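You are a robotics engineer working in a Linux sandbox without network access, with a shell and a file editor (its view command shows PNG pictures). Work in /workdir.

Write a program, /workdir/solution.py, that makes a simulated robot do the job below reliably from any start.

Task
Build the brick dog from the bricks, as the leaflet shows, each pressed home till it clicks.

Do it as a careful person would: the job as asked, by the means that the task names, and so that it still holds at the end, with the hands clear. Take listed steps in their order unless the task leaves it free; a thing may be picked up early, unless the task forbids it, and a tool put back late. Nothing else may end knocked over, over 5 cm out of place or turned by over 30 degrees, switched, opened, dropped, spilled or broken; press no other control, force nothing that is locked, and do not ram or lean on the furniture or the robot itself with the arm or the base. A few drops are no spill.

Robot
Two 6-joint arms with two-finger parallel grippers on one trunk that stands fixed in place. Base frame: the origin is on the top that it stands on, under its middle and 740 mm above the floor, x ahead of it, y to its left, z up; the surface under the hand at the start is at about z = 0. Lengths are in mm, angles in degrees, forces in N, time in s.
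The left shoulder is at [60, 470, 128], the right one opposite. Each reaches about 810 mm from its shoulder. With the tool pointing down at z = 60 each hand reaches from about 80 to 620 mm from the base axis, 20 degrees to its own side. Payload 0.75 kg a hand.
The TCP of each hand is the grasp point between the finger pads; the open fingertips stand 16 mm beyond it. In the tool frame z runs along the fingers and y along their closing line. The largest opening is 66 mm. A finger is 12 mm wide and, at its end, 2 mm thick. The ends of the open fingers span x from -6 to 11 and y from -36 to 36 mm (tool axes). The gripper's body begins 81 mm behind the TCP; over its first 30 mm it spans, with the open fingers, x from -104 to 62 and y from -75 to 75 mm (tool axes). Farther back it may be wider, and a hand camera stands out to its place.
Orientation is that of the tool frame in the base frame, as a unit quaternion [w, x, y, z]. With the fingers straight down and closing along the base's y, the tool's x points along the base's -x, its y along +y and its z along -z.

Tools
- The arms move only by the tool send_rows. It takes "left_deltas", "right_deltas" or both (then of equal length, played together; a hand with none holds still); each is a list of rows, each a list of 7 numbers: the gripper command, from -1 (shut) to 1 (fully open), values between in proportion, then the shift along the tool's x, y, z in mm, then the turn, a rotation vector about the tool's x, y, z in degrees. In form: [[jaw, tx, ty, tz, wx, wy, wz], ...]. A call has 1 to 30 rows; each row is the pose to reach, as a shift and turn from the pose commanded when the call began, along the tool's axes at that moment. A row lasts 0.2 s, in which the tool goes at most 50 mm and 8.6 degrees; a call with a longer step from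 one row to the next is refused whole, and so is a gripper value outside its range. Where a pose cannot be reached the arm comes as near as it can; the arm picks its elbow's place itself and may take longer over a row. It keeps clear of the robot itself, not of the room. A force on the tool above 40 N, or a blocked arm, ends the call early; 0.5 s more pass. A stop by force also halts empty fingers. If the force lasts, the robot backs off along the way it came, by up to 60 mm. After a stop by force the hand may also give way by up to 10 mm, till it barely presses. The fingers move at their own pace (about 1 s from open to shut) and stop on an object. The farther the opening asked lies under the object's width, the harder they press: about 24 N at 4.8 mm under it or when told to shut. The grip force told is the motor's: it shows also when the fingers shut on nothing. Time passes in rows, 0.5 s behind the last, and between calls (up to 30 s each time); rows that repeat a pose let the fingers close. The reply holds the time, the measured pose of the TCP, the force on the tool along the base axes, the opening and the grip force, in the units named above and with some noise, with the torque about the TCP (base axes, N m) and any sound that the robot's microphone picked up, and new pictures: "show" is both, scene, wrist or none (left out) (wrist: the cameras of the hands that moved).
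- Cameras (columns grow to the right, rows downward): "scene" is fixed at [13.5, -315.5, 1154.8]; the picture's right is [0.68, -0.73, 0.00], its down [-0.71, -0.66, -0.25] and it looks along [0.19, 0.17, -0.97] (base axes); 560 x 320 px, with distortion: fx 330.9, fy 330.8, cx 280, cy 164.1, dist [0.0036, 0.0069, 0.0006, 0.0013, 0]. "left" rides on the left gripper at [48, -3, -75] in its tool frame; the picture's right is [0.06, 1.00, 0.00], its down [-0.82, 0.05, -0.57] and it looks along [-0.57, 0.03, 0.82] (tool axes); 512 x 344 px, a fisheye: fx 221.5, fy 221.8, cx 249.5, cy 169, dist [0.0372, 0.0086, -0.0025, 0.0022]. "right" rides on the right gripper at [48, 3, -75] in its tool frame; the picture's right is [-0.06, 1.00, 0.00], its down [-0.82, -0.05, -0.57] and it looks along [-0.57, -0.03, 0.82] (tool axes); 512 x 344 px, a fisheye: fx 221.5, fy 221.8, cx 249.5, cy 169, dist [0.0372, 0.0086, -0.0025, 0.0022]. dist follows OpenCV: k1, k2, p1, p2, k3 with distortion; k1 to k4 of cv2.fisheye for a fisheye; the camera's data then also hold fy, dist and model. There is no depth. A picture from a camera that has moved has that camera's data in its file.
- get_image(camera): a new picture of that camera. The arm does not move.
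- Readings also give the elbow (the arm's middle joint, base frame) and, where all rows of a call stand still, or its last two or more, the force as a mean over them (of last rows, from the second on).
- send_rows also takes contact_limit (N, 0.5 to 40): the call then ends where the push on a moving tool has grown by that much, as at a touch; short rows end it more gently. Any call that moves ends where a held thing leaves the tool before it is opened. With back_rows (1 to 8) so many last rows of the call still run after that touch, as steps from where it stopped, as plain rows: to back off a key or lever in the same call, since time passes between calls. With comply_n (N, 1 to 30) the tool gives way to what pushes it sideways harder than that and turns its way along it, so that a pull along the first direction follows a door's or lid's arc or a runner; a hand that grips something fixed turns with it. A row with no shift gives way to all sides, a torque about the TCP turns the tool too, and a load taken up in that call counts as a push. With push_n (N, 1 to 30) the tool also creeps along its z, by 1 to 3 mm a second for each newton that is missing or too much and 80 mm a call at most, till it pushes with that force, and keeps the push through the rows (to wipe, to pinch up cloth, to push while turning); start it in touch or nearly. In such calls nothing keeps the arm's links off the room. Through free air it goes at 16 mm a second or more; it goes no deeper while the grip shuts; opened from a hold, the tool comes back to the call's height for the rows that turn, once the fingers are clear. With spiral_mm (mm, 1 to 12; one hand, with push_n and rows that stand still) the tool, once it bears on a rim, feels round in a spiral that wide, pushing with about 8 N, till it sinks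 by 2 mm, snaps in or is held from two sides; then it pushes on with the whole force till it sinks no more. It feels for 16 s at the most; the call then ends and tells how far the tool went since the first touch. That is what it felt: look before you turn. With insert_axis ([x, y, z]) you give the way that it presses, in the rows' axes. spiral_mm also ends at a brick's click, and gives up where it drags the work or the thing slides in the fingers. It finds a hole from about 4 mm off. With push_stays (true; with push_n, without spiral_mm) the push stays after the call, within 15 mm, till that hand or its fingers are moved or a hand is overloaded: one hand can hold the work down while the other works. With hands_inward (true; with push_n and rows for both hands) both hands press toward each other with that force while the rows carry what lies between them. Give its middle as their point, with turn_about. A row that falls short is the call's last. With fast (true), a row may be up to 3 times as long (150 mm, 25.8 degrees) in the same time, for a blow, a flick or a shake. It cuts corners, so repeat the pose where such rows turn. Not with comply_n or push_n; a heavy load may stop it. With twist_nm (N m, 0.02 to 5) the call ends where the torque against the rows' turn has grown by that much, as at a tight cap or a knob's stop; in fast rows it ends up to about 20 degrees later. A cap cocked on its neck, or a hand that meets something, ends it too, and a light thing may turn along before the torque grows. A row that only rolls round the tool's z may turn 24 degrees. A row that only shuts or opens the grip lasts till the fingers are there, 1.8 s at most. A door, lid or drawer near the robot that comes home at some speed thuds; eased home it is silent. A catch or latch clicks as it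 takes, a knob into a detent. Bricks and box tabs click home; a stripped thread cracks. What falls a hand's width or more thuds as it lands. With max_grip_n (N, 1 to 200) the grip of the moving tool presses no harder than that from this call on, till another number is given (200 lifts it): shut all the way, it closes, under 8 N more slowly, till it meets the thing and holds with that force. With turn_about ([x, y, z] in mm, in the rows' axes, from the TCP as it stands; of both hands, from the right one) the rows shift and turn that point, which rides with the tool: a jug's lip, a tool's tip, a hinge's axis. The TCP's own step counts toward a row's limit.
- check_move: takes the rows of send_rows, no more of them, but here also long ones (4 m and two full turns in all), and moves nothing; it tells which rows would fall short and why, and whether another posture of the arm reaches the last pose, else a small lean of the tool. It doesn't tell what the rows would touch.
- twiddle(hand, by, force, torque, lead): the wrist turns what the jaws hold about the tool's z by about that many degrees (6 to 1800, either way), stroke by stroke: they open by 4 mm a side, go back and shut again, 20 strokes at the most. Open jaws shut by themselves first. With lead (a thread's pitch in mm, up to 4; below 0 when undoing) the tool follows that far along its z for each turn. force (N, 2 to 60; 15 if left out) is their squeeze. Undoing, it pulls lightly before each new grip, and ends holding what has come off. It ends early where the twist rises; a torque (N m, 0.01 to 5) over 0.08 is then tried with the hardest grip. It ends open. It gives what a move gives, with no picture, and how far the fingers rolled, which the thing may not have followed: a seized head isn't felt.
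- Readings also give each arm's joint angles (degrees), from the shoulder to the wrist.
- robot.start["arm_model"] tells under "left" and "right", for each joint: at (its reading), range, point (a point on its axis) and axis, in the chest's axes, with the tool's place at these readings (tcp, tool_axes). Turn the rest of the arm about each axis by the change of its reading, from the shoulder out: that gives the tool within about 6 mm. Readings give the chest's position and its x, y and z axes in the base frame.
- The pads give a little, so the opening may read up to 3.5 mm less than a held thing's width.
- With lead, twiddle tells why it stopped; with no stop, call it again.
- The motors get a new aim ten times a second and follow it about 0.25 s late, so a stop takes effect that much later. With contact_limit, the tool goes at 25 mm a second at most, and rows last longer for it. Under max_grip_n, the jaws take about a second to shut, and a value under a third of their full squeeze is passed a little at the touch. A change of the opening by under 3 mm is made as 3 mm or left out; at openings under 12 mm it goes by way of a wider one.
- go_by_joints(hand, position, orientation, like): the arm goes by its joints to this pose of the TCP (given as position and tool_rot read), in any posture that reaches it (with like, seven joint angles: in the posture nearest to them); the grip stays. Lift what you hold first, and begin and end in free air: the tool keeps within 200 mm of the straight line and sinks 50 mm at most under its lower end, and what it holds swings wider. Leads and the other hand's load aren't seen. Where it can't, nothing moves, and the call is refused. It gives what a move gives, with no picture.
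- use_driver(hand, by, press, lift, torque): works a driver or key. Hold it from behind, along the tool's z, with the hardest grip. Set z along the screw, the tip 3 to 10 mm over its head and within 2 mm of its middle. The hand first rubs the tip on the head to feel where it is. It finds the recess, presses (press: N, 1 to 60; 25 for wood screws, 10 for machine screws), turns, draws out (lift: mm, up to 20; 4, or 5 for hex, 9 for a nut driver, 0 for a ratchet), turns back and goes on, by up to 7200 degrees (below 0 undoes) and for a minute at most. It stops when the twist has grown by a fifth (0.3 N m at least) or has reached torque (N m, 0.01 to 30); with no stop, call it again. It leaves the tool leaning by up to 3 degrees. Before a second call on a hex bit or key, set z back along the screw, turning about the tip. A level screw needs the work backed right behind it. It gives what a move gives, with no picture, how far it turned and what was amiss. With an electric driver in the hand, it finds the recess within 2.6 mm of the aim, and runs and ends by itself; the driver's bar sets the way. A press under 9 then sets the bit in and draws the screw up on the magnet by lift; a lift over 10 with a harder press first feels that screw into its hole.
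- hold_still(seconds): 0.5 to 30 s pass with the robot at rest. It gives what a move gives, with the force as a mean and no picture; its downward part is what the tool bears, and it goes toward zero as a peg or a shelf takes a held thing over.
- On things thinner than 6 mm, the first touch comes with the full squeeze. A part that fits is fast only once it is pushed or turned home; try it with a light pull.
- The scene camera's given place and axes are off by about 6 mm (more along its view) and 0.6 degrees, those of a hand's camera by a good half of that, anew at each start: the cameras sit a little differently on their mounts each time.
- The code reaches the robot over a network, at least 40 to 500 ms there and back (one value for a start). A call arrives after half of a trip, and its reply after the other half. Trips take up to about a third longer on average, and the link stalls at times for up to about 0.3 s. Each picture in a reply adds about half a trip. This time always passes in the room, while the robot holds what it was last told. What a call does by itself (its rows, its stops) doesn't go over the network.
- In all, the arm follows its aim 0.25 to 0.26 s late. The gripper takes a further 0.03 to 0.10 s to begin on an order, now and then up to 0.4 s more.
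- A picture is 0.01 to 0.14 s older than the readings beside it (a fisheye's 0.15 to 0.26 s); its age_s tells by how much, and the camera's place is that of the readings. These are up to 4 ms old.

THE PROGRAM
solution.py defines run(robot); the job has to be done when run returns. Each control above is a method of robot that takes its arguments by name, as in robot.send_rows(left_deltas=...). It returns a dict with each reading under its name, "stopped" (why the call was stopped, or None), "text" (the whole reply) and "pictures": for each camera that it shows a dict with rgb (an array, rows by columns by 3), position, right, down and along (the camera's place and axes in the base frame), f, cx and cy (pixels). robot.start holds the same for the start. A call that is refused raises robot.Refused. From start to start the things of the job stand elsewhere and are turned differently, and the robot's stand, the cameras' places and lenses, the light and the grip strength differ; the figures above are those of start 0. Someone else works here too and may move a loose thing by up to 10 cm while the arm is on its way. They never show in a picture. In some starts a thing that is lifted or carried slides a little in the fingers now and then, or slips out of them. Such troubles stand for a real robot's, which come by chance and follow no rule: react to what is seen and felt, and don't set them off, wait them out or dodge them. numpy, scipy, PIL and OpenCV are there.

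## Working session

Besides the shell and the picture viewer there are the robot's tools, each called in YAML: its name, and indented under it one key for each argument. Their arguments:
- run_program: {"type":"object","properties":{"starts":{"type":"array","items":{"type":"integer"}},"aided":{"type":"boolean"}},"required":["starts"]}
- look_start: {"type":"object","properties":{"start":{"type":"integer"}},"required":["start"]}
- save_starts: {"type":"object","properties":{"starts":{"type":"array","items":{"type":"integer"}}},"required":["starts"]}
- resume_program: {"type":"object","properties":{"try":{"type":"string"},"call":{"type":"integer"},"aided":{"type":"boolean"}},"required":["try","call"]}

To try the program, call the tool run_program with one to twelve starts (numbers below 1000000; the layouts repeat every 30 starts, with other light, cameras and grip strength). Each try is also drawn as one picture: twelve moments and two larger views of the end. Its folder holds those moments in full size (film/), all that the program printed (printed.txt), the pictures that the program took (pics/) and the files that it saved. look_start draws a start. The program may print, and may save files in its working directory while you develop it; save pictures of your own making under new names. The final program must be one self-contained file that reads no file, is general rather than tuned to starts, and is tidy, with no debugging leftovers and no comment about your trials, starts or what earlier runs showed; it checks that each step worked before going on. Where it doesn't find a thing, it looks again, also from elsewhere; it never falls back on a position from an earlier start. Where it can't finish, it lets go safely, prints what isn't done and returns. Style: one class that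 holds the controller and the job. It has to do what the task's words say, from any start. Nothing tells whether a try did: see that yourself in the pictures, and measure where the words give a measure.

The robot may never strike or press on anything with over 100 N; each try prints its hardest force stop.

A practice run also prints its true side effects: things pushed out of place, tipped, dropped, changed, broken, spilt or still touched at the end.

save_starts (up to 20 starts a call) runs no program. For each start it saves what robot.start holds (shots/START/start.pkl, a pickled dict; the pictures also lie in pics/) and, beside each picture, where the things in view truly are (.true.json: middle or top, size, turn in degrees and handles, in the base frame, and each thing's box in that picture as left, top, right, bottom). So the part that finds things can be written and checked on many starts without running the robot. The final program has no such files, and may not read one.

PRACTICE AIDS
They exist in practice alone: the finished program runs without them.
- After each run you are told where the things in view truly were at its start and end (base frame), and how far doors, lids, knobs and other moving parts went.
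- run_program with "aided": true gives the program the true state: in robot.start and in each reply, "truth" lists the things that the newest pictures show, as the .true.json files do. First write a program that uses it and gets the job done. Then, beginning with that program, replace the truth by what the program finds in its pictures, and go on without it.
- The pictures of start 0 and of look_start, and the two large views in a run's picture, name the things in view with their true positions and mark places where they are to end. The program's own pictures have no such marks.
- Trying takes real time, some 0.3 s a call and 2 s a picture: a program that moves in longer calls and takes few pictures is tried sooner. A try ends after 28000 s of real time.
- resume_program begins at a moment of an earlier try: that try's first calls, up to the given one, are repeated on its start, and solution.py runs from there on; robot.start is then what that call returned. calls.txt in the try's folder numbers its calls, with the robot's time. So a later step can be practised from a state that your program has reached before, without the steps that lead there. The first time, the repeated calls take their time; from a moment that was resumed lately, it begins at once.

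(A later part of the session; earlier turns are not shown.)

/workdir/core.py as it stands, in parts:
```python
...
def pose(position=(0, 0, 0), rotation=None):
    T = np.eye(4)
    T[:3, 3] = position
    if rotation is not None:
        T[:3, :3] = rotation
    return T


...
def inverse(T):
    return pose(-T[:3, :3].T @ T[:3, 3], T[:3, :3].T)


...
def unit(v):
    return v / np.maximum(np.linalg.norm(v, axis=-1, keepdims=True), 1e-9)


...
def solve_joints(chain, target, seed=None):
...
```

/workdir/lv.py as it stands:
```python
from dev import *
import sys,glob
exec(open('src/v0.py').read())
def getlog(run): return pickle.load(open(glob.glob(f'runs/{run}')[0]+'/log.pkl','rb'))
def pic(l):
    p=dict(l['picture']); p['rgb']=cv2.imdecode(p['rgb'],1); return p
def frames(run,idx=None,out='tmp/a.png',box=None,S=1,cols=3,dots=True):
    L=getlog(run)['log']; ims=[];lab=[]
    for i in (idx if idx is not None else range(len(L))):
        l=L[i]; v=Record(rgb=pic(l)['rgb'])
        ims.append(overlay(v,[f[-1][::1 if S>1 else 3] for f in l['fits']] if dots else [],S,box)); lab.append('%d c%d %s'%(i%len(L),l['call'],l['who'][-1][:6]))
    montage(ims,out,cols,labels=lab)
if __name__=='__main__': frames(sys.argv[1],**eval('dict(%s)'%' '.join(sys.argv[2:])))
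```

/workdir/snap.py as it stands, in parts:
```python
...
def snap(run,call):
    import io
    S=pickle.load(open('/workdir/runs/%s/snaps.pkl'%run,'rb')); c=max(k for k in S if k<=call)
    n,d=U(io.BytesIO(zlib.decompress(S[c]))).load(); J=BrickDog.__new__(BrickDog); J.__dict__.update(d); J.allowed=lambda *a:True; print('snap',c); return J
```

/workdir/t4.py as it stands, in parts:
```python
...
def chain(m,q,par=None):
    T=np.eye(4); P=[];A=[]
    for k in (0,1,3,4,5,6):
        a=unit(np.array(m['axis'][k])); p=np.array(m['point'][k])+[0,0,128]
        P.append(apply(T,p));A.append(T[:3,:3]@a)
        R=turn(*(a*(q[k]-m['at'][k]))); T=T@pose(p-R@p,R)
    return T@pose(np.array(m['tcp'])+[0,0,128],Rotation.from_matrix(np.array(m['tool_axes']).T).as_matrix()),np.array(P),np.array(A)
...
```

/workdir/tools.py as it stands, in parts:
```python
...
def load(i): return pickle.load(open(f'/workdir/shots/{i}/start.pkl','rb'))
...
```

```bash
cd /workdir && grep -n "leant" runs/037_start14/dev.txt | cut -c1-420 | head -12; grep -l "leant\|wallx" runs/*/dev.txt runs/*/printed.txt 2>/dev/null; ls runs/037_start14; head -5 runs/037_start14/calls.txt | cut -c1-300; python - <<'E'
import pickle,json
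s=pickle.load(open('shots/14/start.pkl','rb'))
print(s.keys())
print(json.dumps(s['arm_model']['right'])[:1500])
E
```

```text
87:[114 432]   reply ['the right upper arm leant on something, up to 51 N', 'hardest press of base, trunk or arm so far: 51 N', 'stopped in row 12 (right hand): the arm was blocked (upper arm on something outside); the commanded pose is now the measured one'] ('right', array([ 143.88, -254.47,  231.64]), array([ 0.4 ,  0.13, -0.91]), array([ 0.81, -0.52,  0.28]))
88:[115 437]   reply ['the right upper arm leant on something, up to 31 N', 'hardest press of base, trunk or arm so far: 51 N']
202:[187 660]   reply ['the right upper arm leant on something, up to 57 N', 'hardest press of base, trunk or arm so far: 51 N', 'stopped in row 17 (right hand): the arm was blocked (upper arm on something outside); the commanded pose is now the measured one'] ('right', array([ 157.99, -322.52,  171.39]), array([-0.01,  0.  , -1.  ]), array([-0.56, -0.83,  0.  ]))
203:[188 662]   reply ['the right upper arm leant on something, up to 29 N', 'hardest press of base, trunk or arm so far: 51 N']
204:[190 666]   reply ['the right upper arm leant on something, up to 62 N', 'hardest press of base, trunk or arm so far: 51 N', 'stopped in row 13 (right hand): the arm was blocked (upper arm on something outside); the commanded pose is now the measured one'] ('right', array([ 151.15, -309.61,  174.2 ]), array([ 0.  ,  0.01, -1.  ]), array([ 0.2 , -0.98, -0.  ]))
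205:[191 668]   reply ['the right upper arm leant on something, up to 25 N', 'hardest press of base, trunk or arm so far: 51 N']
206:[193 672]   reply ['the right upper arm leant on something, up to 54 N', 'hardest press of base, trunk or arm so far: 51 N', 'stopped in row 18 (right hand): the arm was blocked (upper arm on something outside); the commanded pose is now the measured one'] ('right', array([ 161.88, -324.65,  174.02]), array([ 0., -0., -1.]), array([-0.97, -0.23, -0.  ]))
207:[194 674]   reply ['the right upper arm leant on something, up to 29 N', 'hardest press of base, trunk or arm so far: 51 N']
208:[196 679]   reply ['the right upper arm leant on something, up to 59 N', 'hardest press of base, trunk or arm so far: 51 N', 'stopped in row 22 (right hand): the arm was blocked (upper arm on something outside); the commanded pose is now the measured one'] ('right', array([ 147.77, -305.14,  174.36]), array([-0.  ,  0.01, -1.  ]), array([ 0.84, -0.55, -0.01]))
209:[197 681]   reply ['the right upper arm leant on something, up to 33 N', 'hardest press of base, trunk or arm so far: 51 N']
210:[199 687]   reply ['the right upper arm leant on something, up to 36 N', 'hardest press of base, trunk or arm so far: 51 N']
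211:[200 689]   reply ['the right upper arm leant on something, up to 59 N', 'hardest press of base, trunk or arm so far: 51 N', 'stopped in row 8 (right hand): the arm was blocked (upper arm on something outside); the commanded pose is now the measured one'] ('right', array([ 165.94, -327.16,  173.85]), array([ 0.01,  0.01, -1.  ]), array([-0.85,  0.53, -0.  ]))
runs/037_start14/dev.txt
calls.txt
dev.txt
film
film.png
log.pkl
pics
printed.txt
snaps.pkl
solution.py
1 4.0 s send_rows
2 4.8 s go_by_joints
3 5.8 s send_rows
4 7.4 s send_rows
5 8.2 s go_by_joints
dict_keys(['stopped', 'text', 't', 'left_position', 'left_tool_rot', 'left_wrist_force', 'left_torque', 'left_grip_width', 'left_grasp_force', 'left_joint angles', 'left_elbow', 'right_position', 'right_tool_rot', 'right_wrist_force', 'right_torque', 'right_grip_width', 'right_grasp_force', 'right_joint angles', 'right_elbow', 'chest position', 'chest axes', 'pictures', 'arm_model'])
{"at": [54.43, 28.74, 0.0, 52.69, -0.03, 99.56, 54.17], "range": [[-175.0, 175.0], [-104.0, 70.0], [0.0, 0.0], [2.0, 178.0], [-175.0, 175.0], [-105.0, 126.0], [-175.0, 175.0]], "point": [[60.0, -470.0, -48.0], [60.0, -470.0, 0.0], [60.0, -470.0, 0.0], [174.3, -310.2, 234.4], [289.3, -149.3, 264.2], [346.8, -68.9, 279.1], [345.8, -70.4, 174.4]], "axis": [[0.0, 0.0, 1.0], [-0.8135, 0.5816, 0.0], [0.0, 0.0, 0.0], [-0.8135, 0.5816, 0.0], [0.5751, 0.8044, 0.1489], [-0.8134, 0.5817, -0.0005], [-0.0097, -0.0144, -0.9998]], "slides": [false, false, false, false, false, false, false], "tcp": [345.0, -71.7, 79.4], "tool_axes": [[-1.0, -0.0038, 0.009], [-0.0039, 0.9999, -0.0144], [-0.0089, -0.0144, -0.9999]]}
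```

View /workdir/runs/037_start14/try.png

```text
The path /workdir/runs/037_start14/try.png does not exist. Please provide a valid path.
```

```bash
cd /workdir && grep -n "leant" runs/037_start14/dev.txt | sed 's/hardest press of base, trunk or arm so far//; s/the commanded pose is now the measured one//; s/array//g' | awk 'NR>12' | grep stopped | cut -c1-330 | sed 's/the right upper arm leant on something, //; s/the arm was blocked (upper arm on something outside)//' | head -40; cat runs/037_start14/printed.txt | tail -5 | cut -c1-600; ls shots/14 shots/14/pics; python - <<'E'
import json
d=json.load(open('/workdir/shots/14/pics/000_scene.true.json'))
print(str(d)[:600])
E
```

```text
214:[204 699]   reply ['up to 112 N', ': 110 N', 'stopped in row 14 (right hand): ; '] ('right', ([ 131.5 , -329.7 ,  160.83]), ([-0.1 , -0.08, -0.99]), ([ 0.98,  0.18, -0.12]))
217:[208 712]   reply ['up to 66 N', ': 110 N', 'stopped in row 21 (right hand): ; '] ('right', ([ 176.08, -309.7 ,  181.73]), ([ 0.08,  0.04, -1.  ]), ([-0.25,  0.97,  0.02]))
219:[211 720]   reply ['up to 46 N', ': 110 N', 'stopped in row 7 (right hand): ; '] ('right', ([ 181.24, -301.11,  220.96]), ([ 0.11,  0.08, -0.99]), ([-0.61,  0.79, -0.  ]))
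220:[213 724]   reply ['up to 53 N', ': 110 N', 'stopped in row 20 (right hand): ; '] ('right', ([ 160.19, -320.01,  202.83]), ([-0.,  0., -1.]), ([-0.57, -0.82,  0.  ]))
222:[216 729]   reply ['up to 58 N', ': 110 N', 'stopped in row 13 (right hand): ; '] ('right', ([ 151.26, -306.22,  203.55]), ([ 0.  ,  0.01, -1.  ]), ([ 0.21, -0.98, -0.01]))
224:[219 736]   reply ['up to 97 N', ': 110 N', 'stopped in row 18 (right hand): ; '] ('right', ([ 144.79, -341.5 ,  188.94]), ([-0.1 , -0.07, -0.99]), ([-0.98, -0.19,  0.11]))
226:[222 744]   reply ['up to 61 N', ': 110 N', 'stopped in row 22 (right hand): ; '] ('right', ([ 157.95, -296.55,  208.25]), ([ 0.06,  0.03, -1.  ]), ([ 0.84, -0.54,  0.04]))
229:[226 753]   reply ['up to 66 N', ': 110 N', 'stopped in row 8 (right hand): ; '] ('right', ([ 166.97, -323.93,  204.1 ]), ([ 0.01,  0.01, -1.  ]), ([-0.85,  0.52,  0.  ]))
232:[230 763]   reply ['up to 62 N', ': 110 N', 'stopped in row 14 (right hand): ; '] ('right', ([ 153.46, -308.73,  201.45]), ([-0., -0., -1.]), ([ 0.98,  0.18, -0.  ]))
235:[234 775]   reply ['up to 61 N', ': 110 N', 'stopped in row 20 (right hand): ; '] ('right', ([ 164.48, -320.96,  202.66]), ([-0.  ,  0.01, -1.  ]), ([-0.23,  0.97,  0.01]))
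237:[237 782]   reply ['up to 46 N', ': 110 N', 'stopped in row 17 (right hand): ; '] ('right', ([ 159.83, -308.21,  242.98]), ([ 0.01,  0.04, -1.  ]), ([-1.  , -0.09, -0.02]))
238:[239 785]   reply ['up to 52 N', ': 110 N', 'stopped in row 14 (right hand): ; '] ('right', ([ 156.67, -321.23,  231.85]), ([-0.02, -0.  , -1.  ]), ([-0.56, -0.83,  0.01]))
239:[241 788]   reply ['up to 54 N', ': 110 N', 'stopped in row 13 (right hand): ; '] ('right', ([ 154.64, -305.23,  234.91]), ([ 0.02,  0.01, -1.  ]), ([ 0.22, -0.98, -0.01]))
240:[243 793]   reply ['up to 120 N', ': 118 N', 'stopped in row 18 (right hand): ; '] ('right', ([ 153.39, -330.5 ,  222.5 ]), ([-0.04, -0.05, -1.  ]), ([-0.97, -0.23,  0.05]))
241:[245 798]   reply ['up to 51 N', ': 118 N', 'stopped in row 22 (right hand): ; '] ('right', ([ 147.74, -309.37,  229.39]), ([-0.02, -0.01, -1.  ]), ([ 0.83, -0.56, -0.01]))
243:[248 806]   reply ['up to 52 N', ': 118 N', 'stopped in row 8 (right hand): ; '] ('right', ([ 167.24, -324.51,  234.88]), ([ 0.01,  0.01, -1.  ]), ([-0.85,  0.53, -0.  ]))
245:[251 814]   reply ['up to 63 N', ': 118 N', 'stopped in row 14 (right hand): ; '] ('right', ([ 150.28, -305.38,  232.26]), ([-0.,  0., -1.]), ([ 0.98,  0.22, -0.  ]))
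247:[254 824]   reply ['up to 98 N', ': 118 N', 'stopped in row 20 (right hand): ; '] ('right', ([ 147.71, -342.02,  216.49]), ([-0.1 , -0.07, -0.99]), ([-0.2 ,  0.98, -0.05]))
249:[257 830]   reply ['up to 47 N', ': 118 N', 'stopped in row 13 (right hand): ; '] ('right', ([ 157.29, -280.05,  262.  ]), ([ 0.09,  0.1 , -0.99]), ([-0.95,  0.29, -0.06]))
250:[259 834]   reply ['up to 53 N', ': 118 N', 'stopped in row 16 (right hand): ; '] ('right', ([ 164.94, -318.26,  265.77]), ([ 0.04,  0.01, -1.  ]), ([-0.61, -0.79, -0.04]))
251:[261 837]   reply ['up to 57 N', ': 118 N', 'stopped in row 13 (right hand): ; '] ('right', ([ 148.53, -310.02,  262.61]), ([ 0.  , -0.01, -1.  ]), ([ 0.22, -0.98,  0.01]))
252:[263 841]   reply ['up to 44 N', ': 118 N', 'stopped in row 18 (right hand): ; '] ('right', ([ 163.47, -323.42,  265.08]), ([ 0.01,  0.02, -1.  ]), ([-0.98, -0.22, -0.02]))
254:[266 847]   reply ['up to 64 N', ': 118 N', 'stopped in row 3 (right hand): ; '] ('right', ([ 146.28, -306.86,  262.55]), ([ 0.,  0., -1.]), ([ 0.85, -0.53,  0.  ]))
256:[269 855]   reply ['up to 53 N', ': 118 N', 'stopped in row 9 (right hand): ; '] ('right', ([ 164.9 , -328.06,  265.66]), ([ 0.01,  0.01, -1.  ]), ([-0.85,  0.53,  0.  ]))
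258:[272 863]   reply ['up to 68 N', ': 118 N', 'stopped in row 14 (right hand): ; '] ('right', ([ 149.88, -311.07,  262.96]), ([-0.01,  0.  , -1.  ]), ([ 0.98,  0.2 , -0.01]))
260:[275 873]   reply ['up to 48 N', ': 118 N', 'stopped in row 20 (right hand): ; '] ('right', ([ 162.6 , -327.04,  263.29]), ([-0.  ,  0.01, -1.  ]), ([-0.21,  0.98,  0.01]))
261:[277 876]   reply ['up to 49 N', ': 118 N', 'stopped in row 13 (right hand): ; '] ('right', ([ 177.39, -302.16,  258.55]), ([ 0.09,  0.1 , -0.99]), ([-0.92,  0.4 , -0.04]))
795:[638 1887]   reply ['up to 44 N', ': 118 N', 'stopped in row 4 (right hand): ; '] ('right', ([  90.46, -181.53,  121.16]), ([ 0.09,  0.88, -0.47]), ([-0.04, -0.47, -0.88]))
797:[639 1889]   reply ['up to 54 N', ': 118 N', 'stopped in row 4 (right hand): ; '] ('right', ([  90.71, -183.44,  116.4 ]), ([ 0.1 ,  0.85, -0.52]), ([-0.04, -0.52, -0.86]))
799:[640 1890]   reply ['up to 56 N', ': 118 N', 'stopped in row 4 (right hand): ; '] ('right', ([  97.92, -185.35,  112.24]), ([ 0.13,  0.82, -0.56]), ([-0.02, -0.56, -0.83]))
801:[641 1891]   reply ['up to 56 N', ': 118 N', 'stopped in row 5 (right hand): ; '] ('right', ([ 101.99, -186.16,  112.08]), ([ 0.15,  0.8 , -0.58]), ([ 0.01, -0.59, -0.81]))
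803:[642 1893]   reply ['up to 49 N', ': 118 N', 'stopped in row 5 (right hand): ; '] ('right', ([  97.22, -186.91,  110.6 ]), ([ 0.13,  0.78, -0.62]), ([ 0.01, -0.62, -0.78]))
805:[643 1894]   reply ['up to 50 N', ': 118 N', 'stopped in row 5 (right hand): ; '] ('right', ([ 101.61, -187.3 ,  111.91]), ([ 0.15,  0.76, -0.63]), ([ 0.03, -0.64, -0.76]))
807:[644 1896]   reply ['up to 49 N', ': 118 N', 'stopped in row 5 (right hand): ; '] ('right', ([ 106.82, -188.55,  112.35]), ([ 0.17,  0.73, -0.66]), ([ 0.03, -0.67, -0.74]))
809:[645 1897]   reply ['up to 50 N', ': 118 N', 'stopped in row 4 (right hand): ; '] ('right', ([ 107.1 , -188.31,  114.57]), ([ 0.17,  0.71, -0.68]), ([ 0.03, -0.7 , -0.72]))
811:[646 1899]   reply ['up to 55 N', ': 118 N', 'stopped in row 5 (right hand): ; '] ('right', ([ 113.88, -190.86,  116.48]), ([ 0.2 ,  0.68, -0.71]), ([ 0.07, -0.73, -0.68]))
813:[647 1900]   reply ['up to 57 N', ': 118 N', 'stopped in row 5 (right hand): ; '] ('right', ([ 116.99, -191.05,  122.31]), ([ 0.21,  0.64, -0.73]), ([ 0.08, -0.76, -0.64]))
815:[648 1902]   reply ['up to 54 N', ': 118 N', 'stopped in row 5 (right hand): ; '] ('right', ([ 116.21, -191.59,  127.52]), ([ 0.21,  0.61, -0.76]), ([ 0.08, -0.79, -0.61]))
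817:[649 1903]   reply ['up to 49 N', ': 118 N', 'stopped in row 5 (right hand): ; '] ('right', ([ 112.13, -188.81,  135.78]), ([ 0.19,  0.6 , -0.78]), ([ 0.05, -0.8 , -0.6 ]))
819:[650 1904]   reply ['up to 51 N', ': 118 N', 'stopped in row 4 (right hand): ; '] ('right', ([ 112.93, -188.84,  137.95]), ([ 0.19,  0.59, -0.78]), ([ 0.05, -0.81, -0.59]))
The dog is built, and every piece has been pressed home.
parts 6 joints 5 sounds 1 t 2007.5 cpu 295
shots/14:
pics
start.pkl

shots/14/pics:
000_left.json
000_left.png
000_left.true.json
000_right.json
000_right.png
000_right.true.json
000_scene.json
000_scene.png
000_scene.true.json
{'time_s': 0.0, 'things': [{'name': 'green base plate', 'centre': [153.0, 16.0, 5.0], 'size': [192.0, 96.0, 11.0], 'yaw': 92.0, 'tilt': 0, 'foot_top_z': [0.0, 11.0], 'box': [216, 182, 280, 231]}, {'name': 'white two-by-four brick', 'centre': [425.0, 102.0, 12.0], 'size': [64.0, 32.0, 23.0], 'yaw': 116.0, 'tilt': 0, 'foot_top_z': [0.0, 23.0], 'box': [255, 124, 273, 135]}, {'name': 'white two-by-four brick', 'centre': [317.0, -322.0, 12.0], 'size': [64.0, 32.0, 23.0], 'yaw': -69.0, 'tilt': 0, 'foot_top_z': [0.0, 23.0], 'box': [350, 204, 370, 213]}, {'name': 'red round brick', 'centre': [403.0, -
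```

View /workdir/runs/037_start14/film.png

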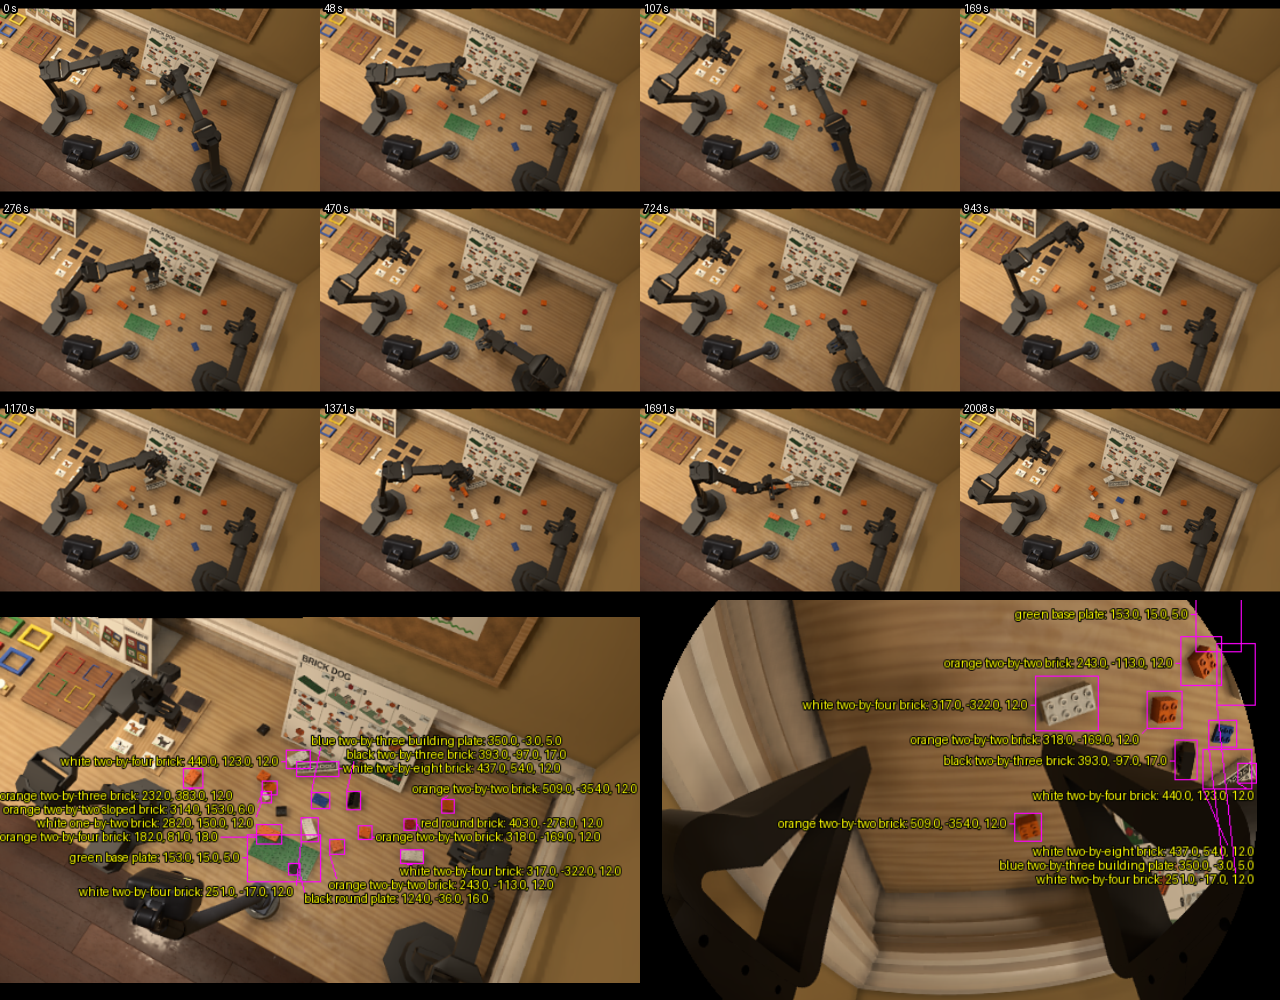

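```bash
cd /workdir && cat snap.py; cat mock.py; cat > t23.py <<'E'
import sys,re; sys.path.insert(0,'.')
from snap import *
import core as C
np.set_printoptions(suppress=True,precision=1,linewidth=160)
J=snap('037_start14',180)
for w in J.walls: print(C.inverse(w.back)[:3,3], w.half, w.top)
arm=J.arms[1]
def elbow(chain,q):
    R,p=np.eye(3),np.zeros(3); pts=[]
    for k,a in enumerate(np.radians(q-chain.at)):
        pt=R@chain.points[k]+p; pts.append(pt)
        R=R@(np.eye(3)+np.sin(a)*chain.crosses[k]+(1-np.cos(a))*chain.crosses[k]@chain.crosses[k]); p=pt-R@chain.points[k]
    return np.array(pts)
for l in open('runs/037_start14/dev.txt'):
    if 'leant' in l and 'stopped' in l:
        v=[np.array(eval(x)) for x in re.findall(r'array\((\[.*?\])\)',l)]
        p,z,x=v; x=C.unit(x-z*(x@z)/(z@z)); z=C.unit(z); T=C.pose(p,np.c_[x,np.cross(z,x),z])
        q=C.solve_joints(arm.chain,T)
        if q is not None: print(l[:10],q,elbow(arm.chain,q)[2])
E
python t23.py | awk 'NR<8 || NR%4==0'
```

```text
from lv import *
import core,sys,zlib,types
from core import *
class U(pickle.Unpickler):
    def find_class(self,m,n):
        return getattr(core,n) if hasattr(core,n) and not m.startswith(('numpy','scipy','builtins','types')) else super().find_class(m,n)
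def snap(run,call):
    import io
    S=pickle.load(open('/workdir/runs/%s/snaps.pkl'%run,'rb')); c=max(k for k in S if k<=call)
    n,d=U(io.BytesIO(zlib.decompress(S[c]))).load(); J=BrickDog.__new__(BrickDog); J.__dict__.update(d); J.allowed=lambda *a:True; print('snap',c); return J
"""kinematic mock: planner logic only"""
from dev import *
from core import *
import sys,traceback
from multiprocessing import Pool
class Refused(Exception): pass
class Mock(BrickDog):
    def __init__(self,i,seed):
        self.out=[]; self.rng=np.random.default_rng(seed*100+i); self.seed=seed; self.calls=0; self.worst=(99,''); self.asks=0; self.puts=0
        super().__init__(Record(start=load(i),Refused=Refused))
        for k,c,y in truth(i):
            if k=='base': self.dog=self.new_thing('base',flat(c[0],c[1],0,y))
            else: self.add(k,flat(c[0],c[1],0,y))
        x,y0,y1=pickle.load(open('/workdir/tmp/feet.pkl','rb'))[i%30]; m=max(0,420-(y1-y0))
        for k in (.5,.8,.2,1,0):
            self.feet=[(x,y0-m*k,y1+m*(1-k))]
            if min(distances([leaflet_solid(*self.feet[0])],apply(self.place_of(t),brick_points(t.kind))).min() for t in self.loose)>8: break
        self.walls=wall_solids(x+200,min(self.feet[0][1]-415,min(self.state[t.slots[1]] for t in self.loose)-160))
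        for need in [s.kind for s in self.steps]:
            if sum(t.kind==need for t in self.loose)<sum(s.kind==need for s in self.steps):
                t=self.add(need,flat(300,-100,0,0)); self.shove(t,260,18)
        if seed:
            for t in self.rng.choice(len(self.loose),4): self.shove(self.loose[t],100,5)
            if seed>1: self.shove(self.dog,100,5)
        for a in self.arms: self.state[a.slots]=self.rng.normal(0,ARM_SPREAD*.6); a.exact=True
        self.dog_seen=True
    def add(self,k,P):
        t=self.new_thing(k,P); t.known=True; t.detail=1; self.loose.append(t); return t
    def shove(self,t,r,gap):
        P=self.place_of(t)
        for _ in range(300):
            Q=pose((*self.rng.uniform(-r,r,2)*.75,0))@P@flat(0,0,0,self.rng.uniform(-30,30))
            S=[b for o in self.loose+[self.dog] if o is not t for b in self.solids_of(o)]+self.fixtures()[1:]
            d=min(np.linalg.norm((Q[:3,3]-a.chain.shoulder)[:2]) for a in self.arms)
            if distances(S,apply(Q,brick_points(t.kind))).min()>gap and Q[0,3]>60 and 122<d<(560 if t is self.dog else 620): self.set_place(t,Q); return
    def say(self,*a): self.out.append(' '.join(map(str,a)))
    def report(self,t): self.say('SETBACK',len(self.dog.parts)-1,t)
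    def play(self,arm,path,show=False):
        self.calls+=1; who=[f.name for f in traceback.extract_stack()[-4:-1]]
        if 'go' in who:
            S,P=self.obstacles(),self.load_points(arm)
            c=min(distances(S,apply(self.tool(arm,q-resting_lead(arm.chain,q)),P)).min() for q in path)
            if c<self.worst[0]: self.worst=(round(float(c),1),len(self.dog.parts)-1)
        m=min(self.spare(arm,q) for q in path)
        if m<-3: self.say('BODY',who[-2:],round(m))
        arm.command=path[-1].copy(); arm.parked=False
        arm.q=arm.command-resting_lead(arm.chain,arm.command,-1)
        if arm.jaw>-.99: arm.width=(arm.jaw+1)*33
        elif not arm.held: arm.width=self.way.width-1
        return True
    def plan_pick(self,things,step=None):
        p=super().plan_pick(things,step); self.way=p.way; return p
    def spare(self,arm,q):
        T=forward(arm.chain,q)[0]; inward=(arm.chain.shoulder-T[:3,3])*[1,1,0]; r=np.linalg.norm(inward); u=inward/r
        if r>215: return 99
        off=np.degrees(np.arcsin(min(1,abs(T[:3,1]@u)))); pitch=np.degrees(np.arcsin(T[:3,2]@u))
        tab=np.array([[[200,160,120,112,108],[200,160,140,128,124],[205,168,160,148,140],[215,185,175,165,160]],[[170,124,124,124,128],[175,140,136,136,140],[185,156,148,144,144],[200,170,165,160,160]],[[160,120,124,124,120],[165,132,132,132,132],[175,140,140,140,140],[190,160,160,160,160]]],float)
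        from scipy.interpolate import interpn
        return r-interpn(([12,60,95],[0,25,45,90],[-24,0,16,32,48]),tab,np.clip([T[2,3],off,pitch],[12,0,-24],[95,90,48]))[0]
    def allowed(self,arm,T,heights=(0,)):
        inward=(arm.chain.shoulder-T[:3,3])*[1,1,0]
        for h in heights if np.linalg.norm(inward)<215 else ():
            self.asks+=1; q=self.joints_for(arm,pose(3*unit(inward))@over(arm.chain.shoulder,T,h))
            if q is None or self.spare(arm,q)<0: return False
        return True
    def look(self,arm): return None
    def scan(self,arm):
        for t in self.loose: t.fresh=True
        self.dog_seen=True
    def sight(self,*a): return True
    def spot_dog(self,*a): self.dog.seen=self.place_of(self.dog); return True
    def check_grip(self,arm,view):
        if self.seed and self.rng.random()<.1: arm.grip=turned_about(arm.grip,TIP-3*UP,turn(y=self.rng.normal(0,3)))
    def touch_down(self,arm,target,beside):
        goal,start=(self.joints_for(arm,T,arm.q) for T in (target,beside))
        if goal is None or start is None: raise Setback('the site is out of reach')
        self.play(arm,[goal+resting_lead(arm.chain,goal,-1)])
    def press(self,arm,above,first,most,gently=False):
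        if most>30 or self.rng.random()<.6:
            if most<30 or self.rng.random()<.7: self.joints+=1; self.sounds+=1
            if gently and self.rng.random()<.5: self.joints-=1; self.pops+=1
        else: self.play(arm,[arm.command+[0,.0,0,0,0,0]])
        return 28
    def standing(self,arm,step): self.spot_dog(); return Record(aside=0,above=0)
    def take_stock(self,arm,site,looseness=1):
        l=super().take_stock(arm,site); l.above=min(l.above,3); return l
    def put_down(self,arm,step): self.puts+=1; super().put_down(arm,step)
    def hunt(self): f=self.fallen; self.fallen=None; self.say('HUNT',f.kind); self.add(f.kind,flat(*f.point,0))
    def find_dog(self,arms=None): self.dog_seen=True
    def work(self):
        try: self.build(); self.clear_away()
        except Exception as e: self.say('FAILED',traceback.format_exc()[-600:] if not isinstance(e,Defeat) else e)
def one(a):
    t=time.process_time(); J=Mock(*a); J.work(); o=[]
    for l in J.out:
        if o and o[-1][0]==l: o[-1][1]+=1
        else: o.append([l,1])
    return '%s puts %d asks %d worst %s cpu %.0f %s'%(a,J.puts,J.asks,J.worst,time.process_time()-t,'; '.join('%s x%d'%tuple(x) for x in o)[-700:])
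if __name__=='__main__':
    for o in Pool(2).imap(one,[(i,s) for s in eval(sys.argv[2]) for i in eval(sys.argv[1])]): print(o,flush=True)
snap 158
[ 700. -630.  182.] [3000. 3000.] 25
[ 700. -630.  182.] [  35. 3000.] 68.0
[ 700. -630.  182.] [3000. 3000.] 25
[ 700. -630.  182.] [  35. 3000.] 68.0
[114 432]  [ 88.8 -32.3 122.4 -23.6  82.  -59.5] [  57.9 -580.2  413.4]
[187 660]  [ 55.9 -34.2 131.6   0.5  83.   -0.2] [  -6.6 -568.9  409.7]
[190 666]  [ 60.1 -33.3 130.5   0.3  82.3 -41.5] [   3.1 -569.7  411.6]
[204 699]  [  59.7  -33.1  133.3    2.6   86.7 -131.2] [   2.7 -568.7  411.8]
[216 729]  [ 60.6 -33.1 124.8   0.3  87.9 -41.5] [   4.3 -569.5  411.9]
[230 763]  [  60.   -33.   125.1   -0.    87.9 -130.4] [   3.5 -568.3  412.2]
[241 788]  [ 60.9 -32.9 118.6  -0.8  93.2 -41.8] [   5.5 -568.7  412.4]
[251 814]  [  61.3  -32.6  119.    -0.    93.6 -131.3] [   6.7 -568.   412.9]
[261 837]  [ 61.4 -32.6 113.1  -0.3 100.  -41.3] [   7.  -567.8  413. ]
[272 863]  [  60.   -32.8  113.1    0.5   99.9 -131.4] [   4.2 -567.3  412.6]
[639 1889] [ 84.8 -32.8 162.7   8.7  -8.7  -9.1] [  50.1 -582.2  412.5]
[643 1894] [ 85.  -32.9 158.4 -51.8   6.1  46.7] [  50.4 -582.4  412.4]
[647 1900] [ 84.4 -32.8 151.4 -24.2  21.2  13.7] [  49.4 -582.   412.5]
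[651 1906] [ 85.  -32.6 144.9 -18.5  32.5   6.4] [  50.6 -581.   413. ]
[655 1912] [ 85.4 -32.6 140.7 -12.2  35.3   5.1] [  51.4 -581.4  412.8]
[659 1918] [ 85.7 -32.5 136.2 -11.6  37.7   6.5] [  52.  -580.9  413.1]
[663 1924] [ 86.  -32.6 130.3 -11.1  40.4   7.8] [  52.6 -581.5  412.8]
```

```bash
cd /workdir && cat > t24.py <<'E'
import sys,re,glob,os; sys.path.insert(0,'.')
from snap import *
import core as C
np.set_printoptions(suppress=True,precision=0,linewidth=160)
seen={}
for f in sorted(glob.glob('runs/0*/snaps.pkl')):
    run=f.split('/')[1]
    try:
        import io,contextlib
        with contextlib.redirect_stdout(io.StringIO()): J=snap(run,200)
        if J.walls: seen.setdefault(int(run.split('start')[1])%30,[]).append(tuple(C.inverse(J.walls[0].back)[:2,3].round().tolist()))
    except Exception as e: pass
for k in sorted(seen): print(k,seen[k])
import pickle
F=pickle.load(open('tmp/feet.pkl','rb')); print([(i,*np.round(F[i]).tolist()) for i in range(30)])
E
python t24.py; grep -n "no way\|DEFEAT" runs/037_*/dev.txt | awk -F'[][]' '{print $1,$3}' | sed 's/:[0-9]*://' | uniq -c
```

```text
0 [(1195.0, 0.0)]
1 [(745.0, -685.0), (745.0, -685.0)]
4 [(1250.0, 0.0)]
6 [(760.0, -740.0)]
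7 [(1250.0, 0.0)]
8 [(1205.0, 0.0)]
12 [(700.0, -740.0)]
14 [(700.0, -630.0)]
16 [(760.0, -790.0)]
17 [(1250.0, 0.0)]
23 [(750.0, -735.0), (750.0, -735.0)]
28 [(1255.0, 0.0)]
[(0, 476.0, -344.0, 72.0), (1, 538.0, -216.0, 32.0), (2, 534.0, -268.0, 132.0), (3, 488.0, -408.0, -16.0), (4, 528.0, -312.0, 108.0), (5, 522.0, -288.0, 84.0), (6, 548.0, -292.0, 76.0), (7, 544.0, -144.0, 60.0), (8, 462.0, -224.0, 192.0), (9, 558.0, -384.0, 40.0), (10, 546.0, -320.0, 104.0), (11, 526.0, -240.0, 176.0), (12, 480.0, -216.0, 4.0), (13, 528.0, -388.0, 8.0), (14, 482.0, -208.0, 208.0), (15, 540.0, -20.0, 168.0), (16, 530.0, -340.0, 76.0), (17, 530.0, -384.0, -172.0), (18, 526.0, -264.0, 152.0), (19, 540.0, -428.0, -8.0), (20, 550.0, -452.0, -32.0), (21, 560.0, -104.0, 92.0), (22, 532.0, -64.0, 112.0), (23, 540.0, -308.0, 120.0), (24, 476.0, -224.0, -40.0), (25, 472.0, -148.0, 280.0), (26, 536.0, -320.0, 100.0), (27, 540.0, -184.0, 48.0), (28, 534.0, -444.0, -200.0), (29, 536.0, -392.0, 36.0)]
      1 runs/037_start1/dev.txt  DEFEAT the black slope is nowhere to be seen
     27 runs/037_start14/dev.txt  SETBACK there is no way to grasp the white 2x8
      1 runs/037_start14/dev.txt  DEFEAT gave up on the white 2x8
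      1 runs/037_start14/dev.txt  DEFEAT the black round is nowhere to be seen
     27 runs/037_start14/dev.txt  SETBACK there is no way to grasp the black 2x3
      1 runs/037_start14/dev.txt  DEFEAT gave up on the black 2x3
     27 runs/037_start14/dev.txt  SETBACK there is no way to grasp the orange slope
      1 runs/037_start14/dev.txt  DEFEAT gave up on the orange slope
      1 runs/037_start14/dev.txt  DEFEAT gave up on the blue plate
      1 runs/037_start23/dev.txt  DEFEAT the orange 2x2 is nowhere to be seen
      1 runs/037_start6/dev.txt  DEFEAT gave up on the white 2x8
     25 runs/037_start6/dev.txt  SETBACK there is no way to grasp the black round
      1 runs/037_start6/dev.txt  DEFEAT gave up on the black round
     25 runs/037_start6/dev.txt  SETBACK there is no way to grasp the blue plate
      1 runs/037_start6/dev.txt  DEFEAT gave up on the blue plate
```

```bash
cd /workdir && python - <<'E'
import cv2,numpy as np,json
ims=[]
for i in (14,25,15,21,22,7):
    im=cv2.imread('shots/%d/pics/000_scene.png'%i); c=json.load(open('shots/%d/pics/000_scene.json'%i))
    R=np.array([c['right'],c['down'],c['along']]); p=np.array(c['position'])
    for y,col in ((-570,(0,0,255)),(-630,(0,255,0)),(-700,(255,0,0))):
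        P=(np.array([[x,y,0] for x in range(100,700,20)])-p)@R.T; uv=P[:,:2]/P[:,2:]*c['f']+[c['cx'],c['cy']]
        for u in uv: cv2.circle(im,tuple(int(a) for a in u),1,col,-1)
    cv2.putText(im,str(i),(5,20),0,.7,(255,255,255),2); ims.append(im)
cv2.imwrite('tmp/a.png',np.vstack([np.hstack(ims[:3]),np.hstack(ims[3:])]))
E
```

```text
(no output)
```

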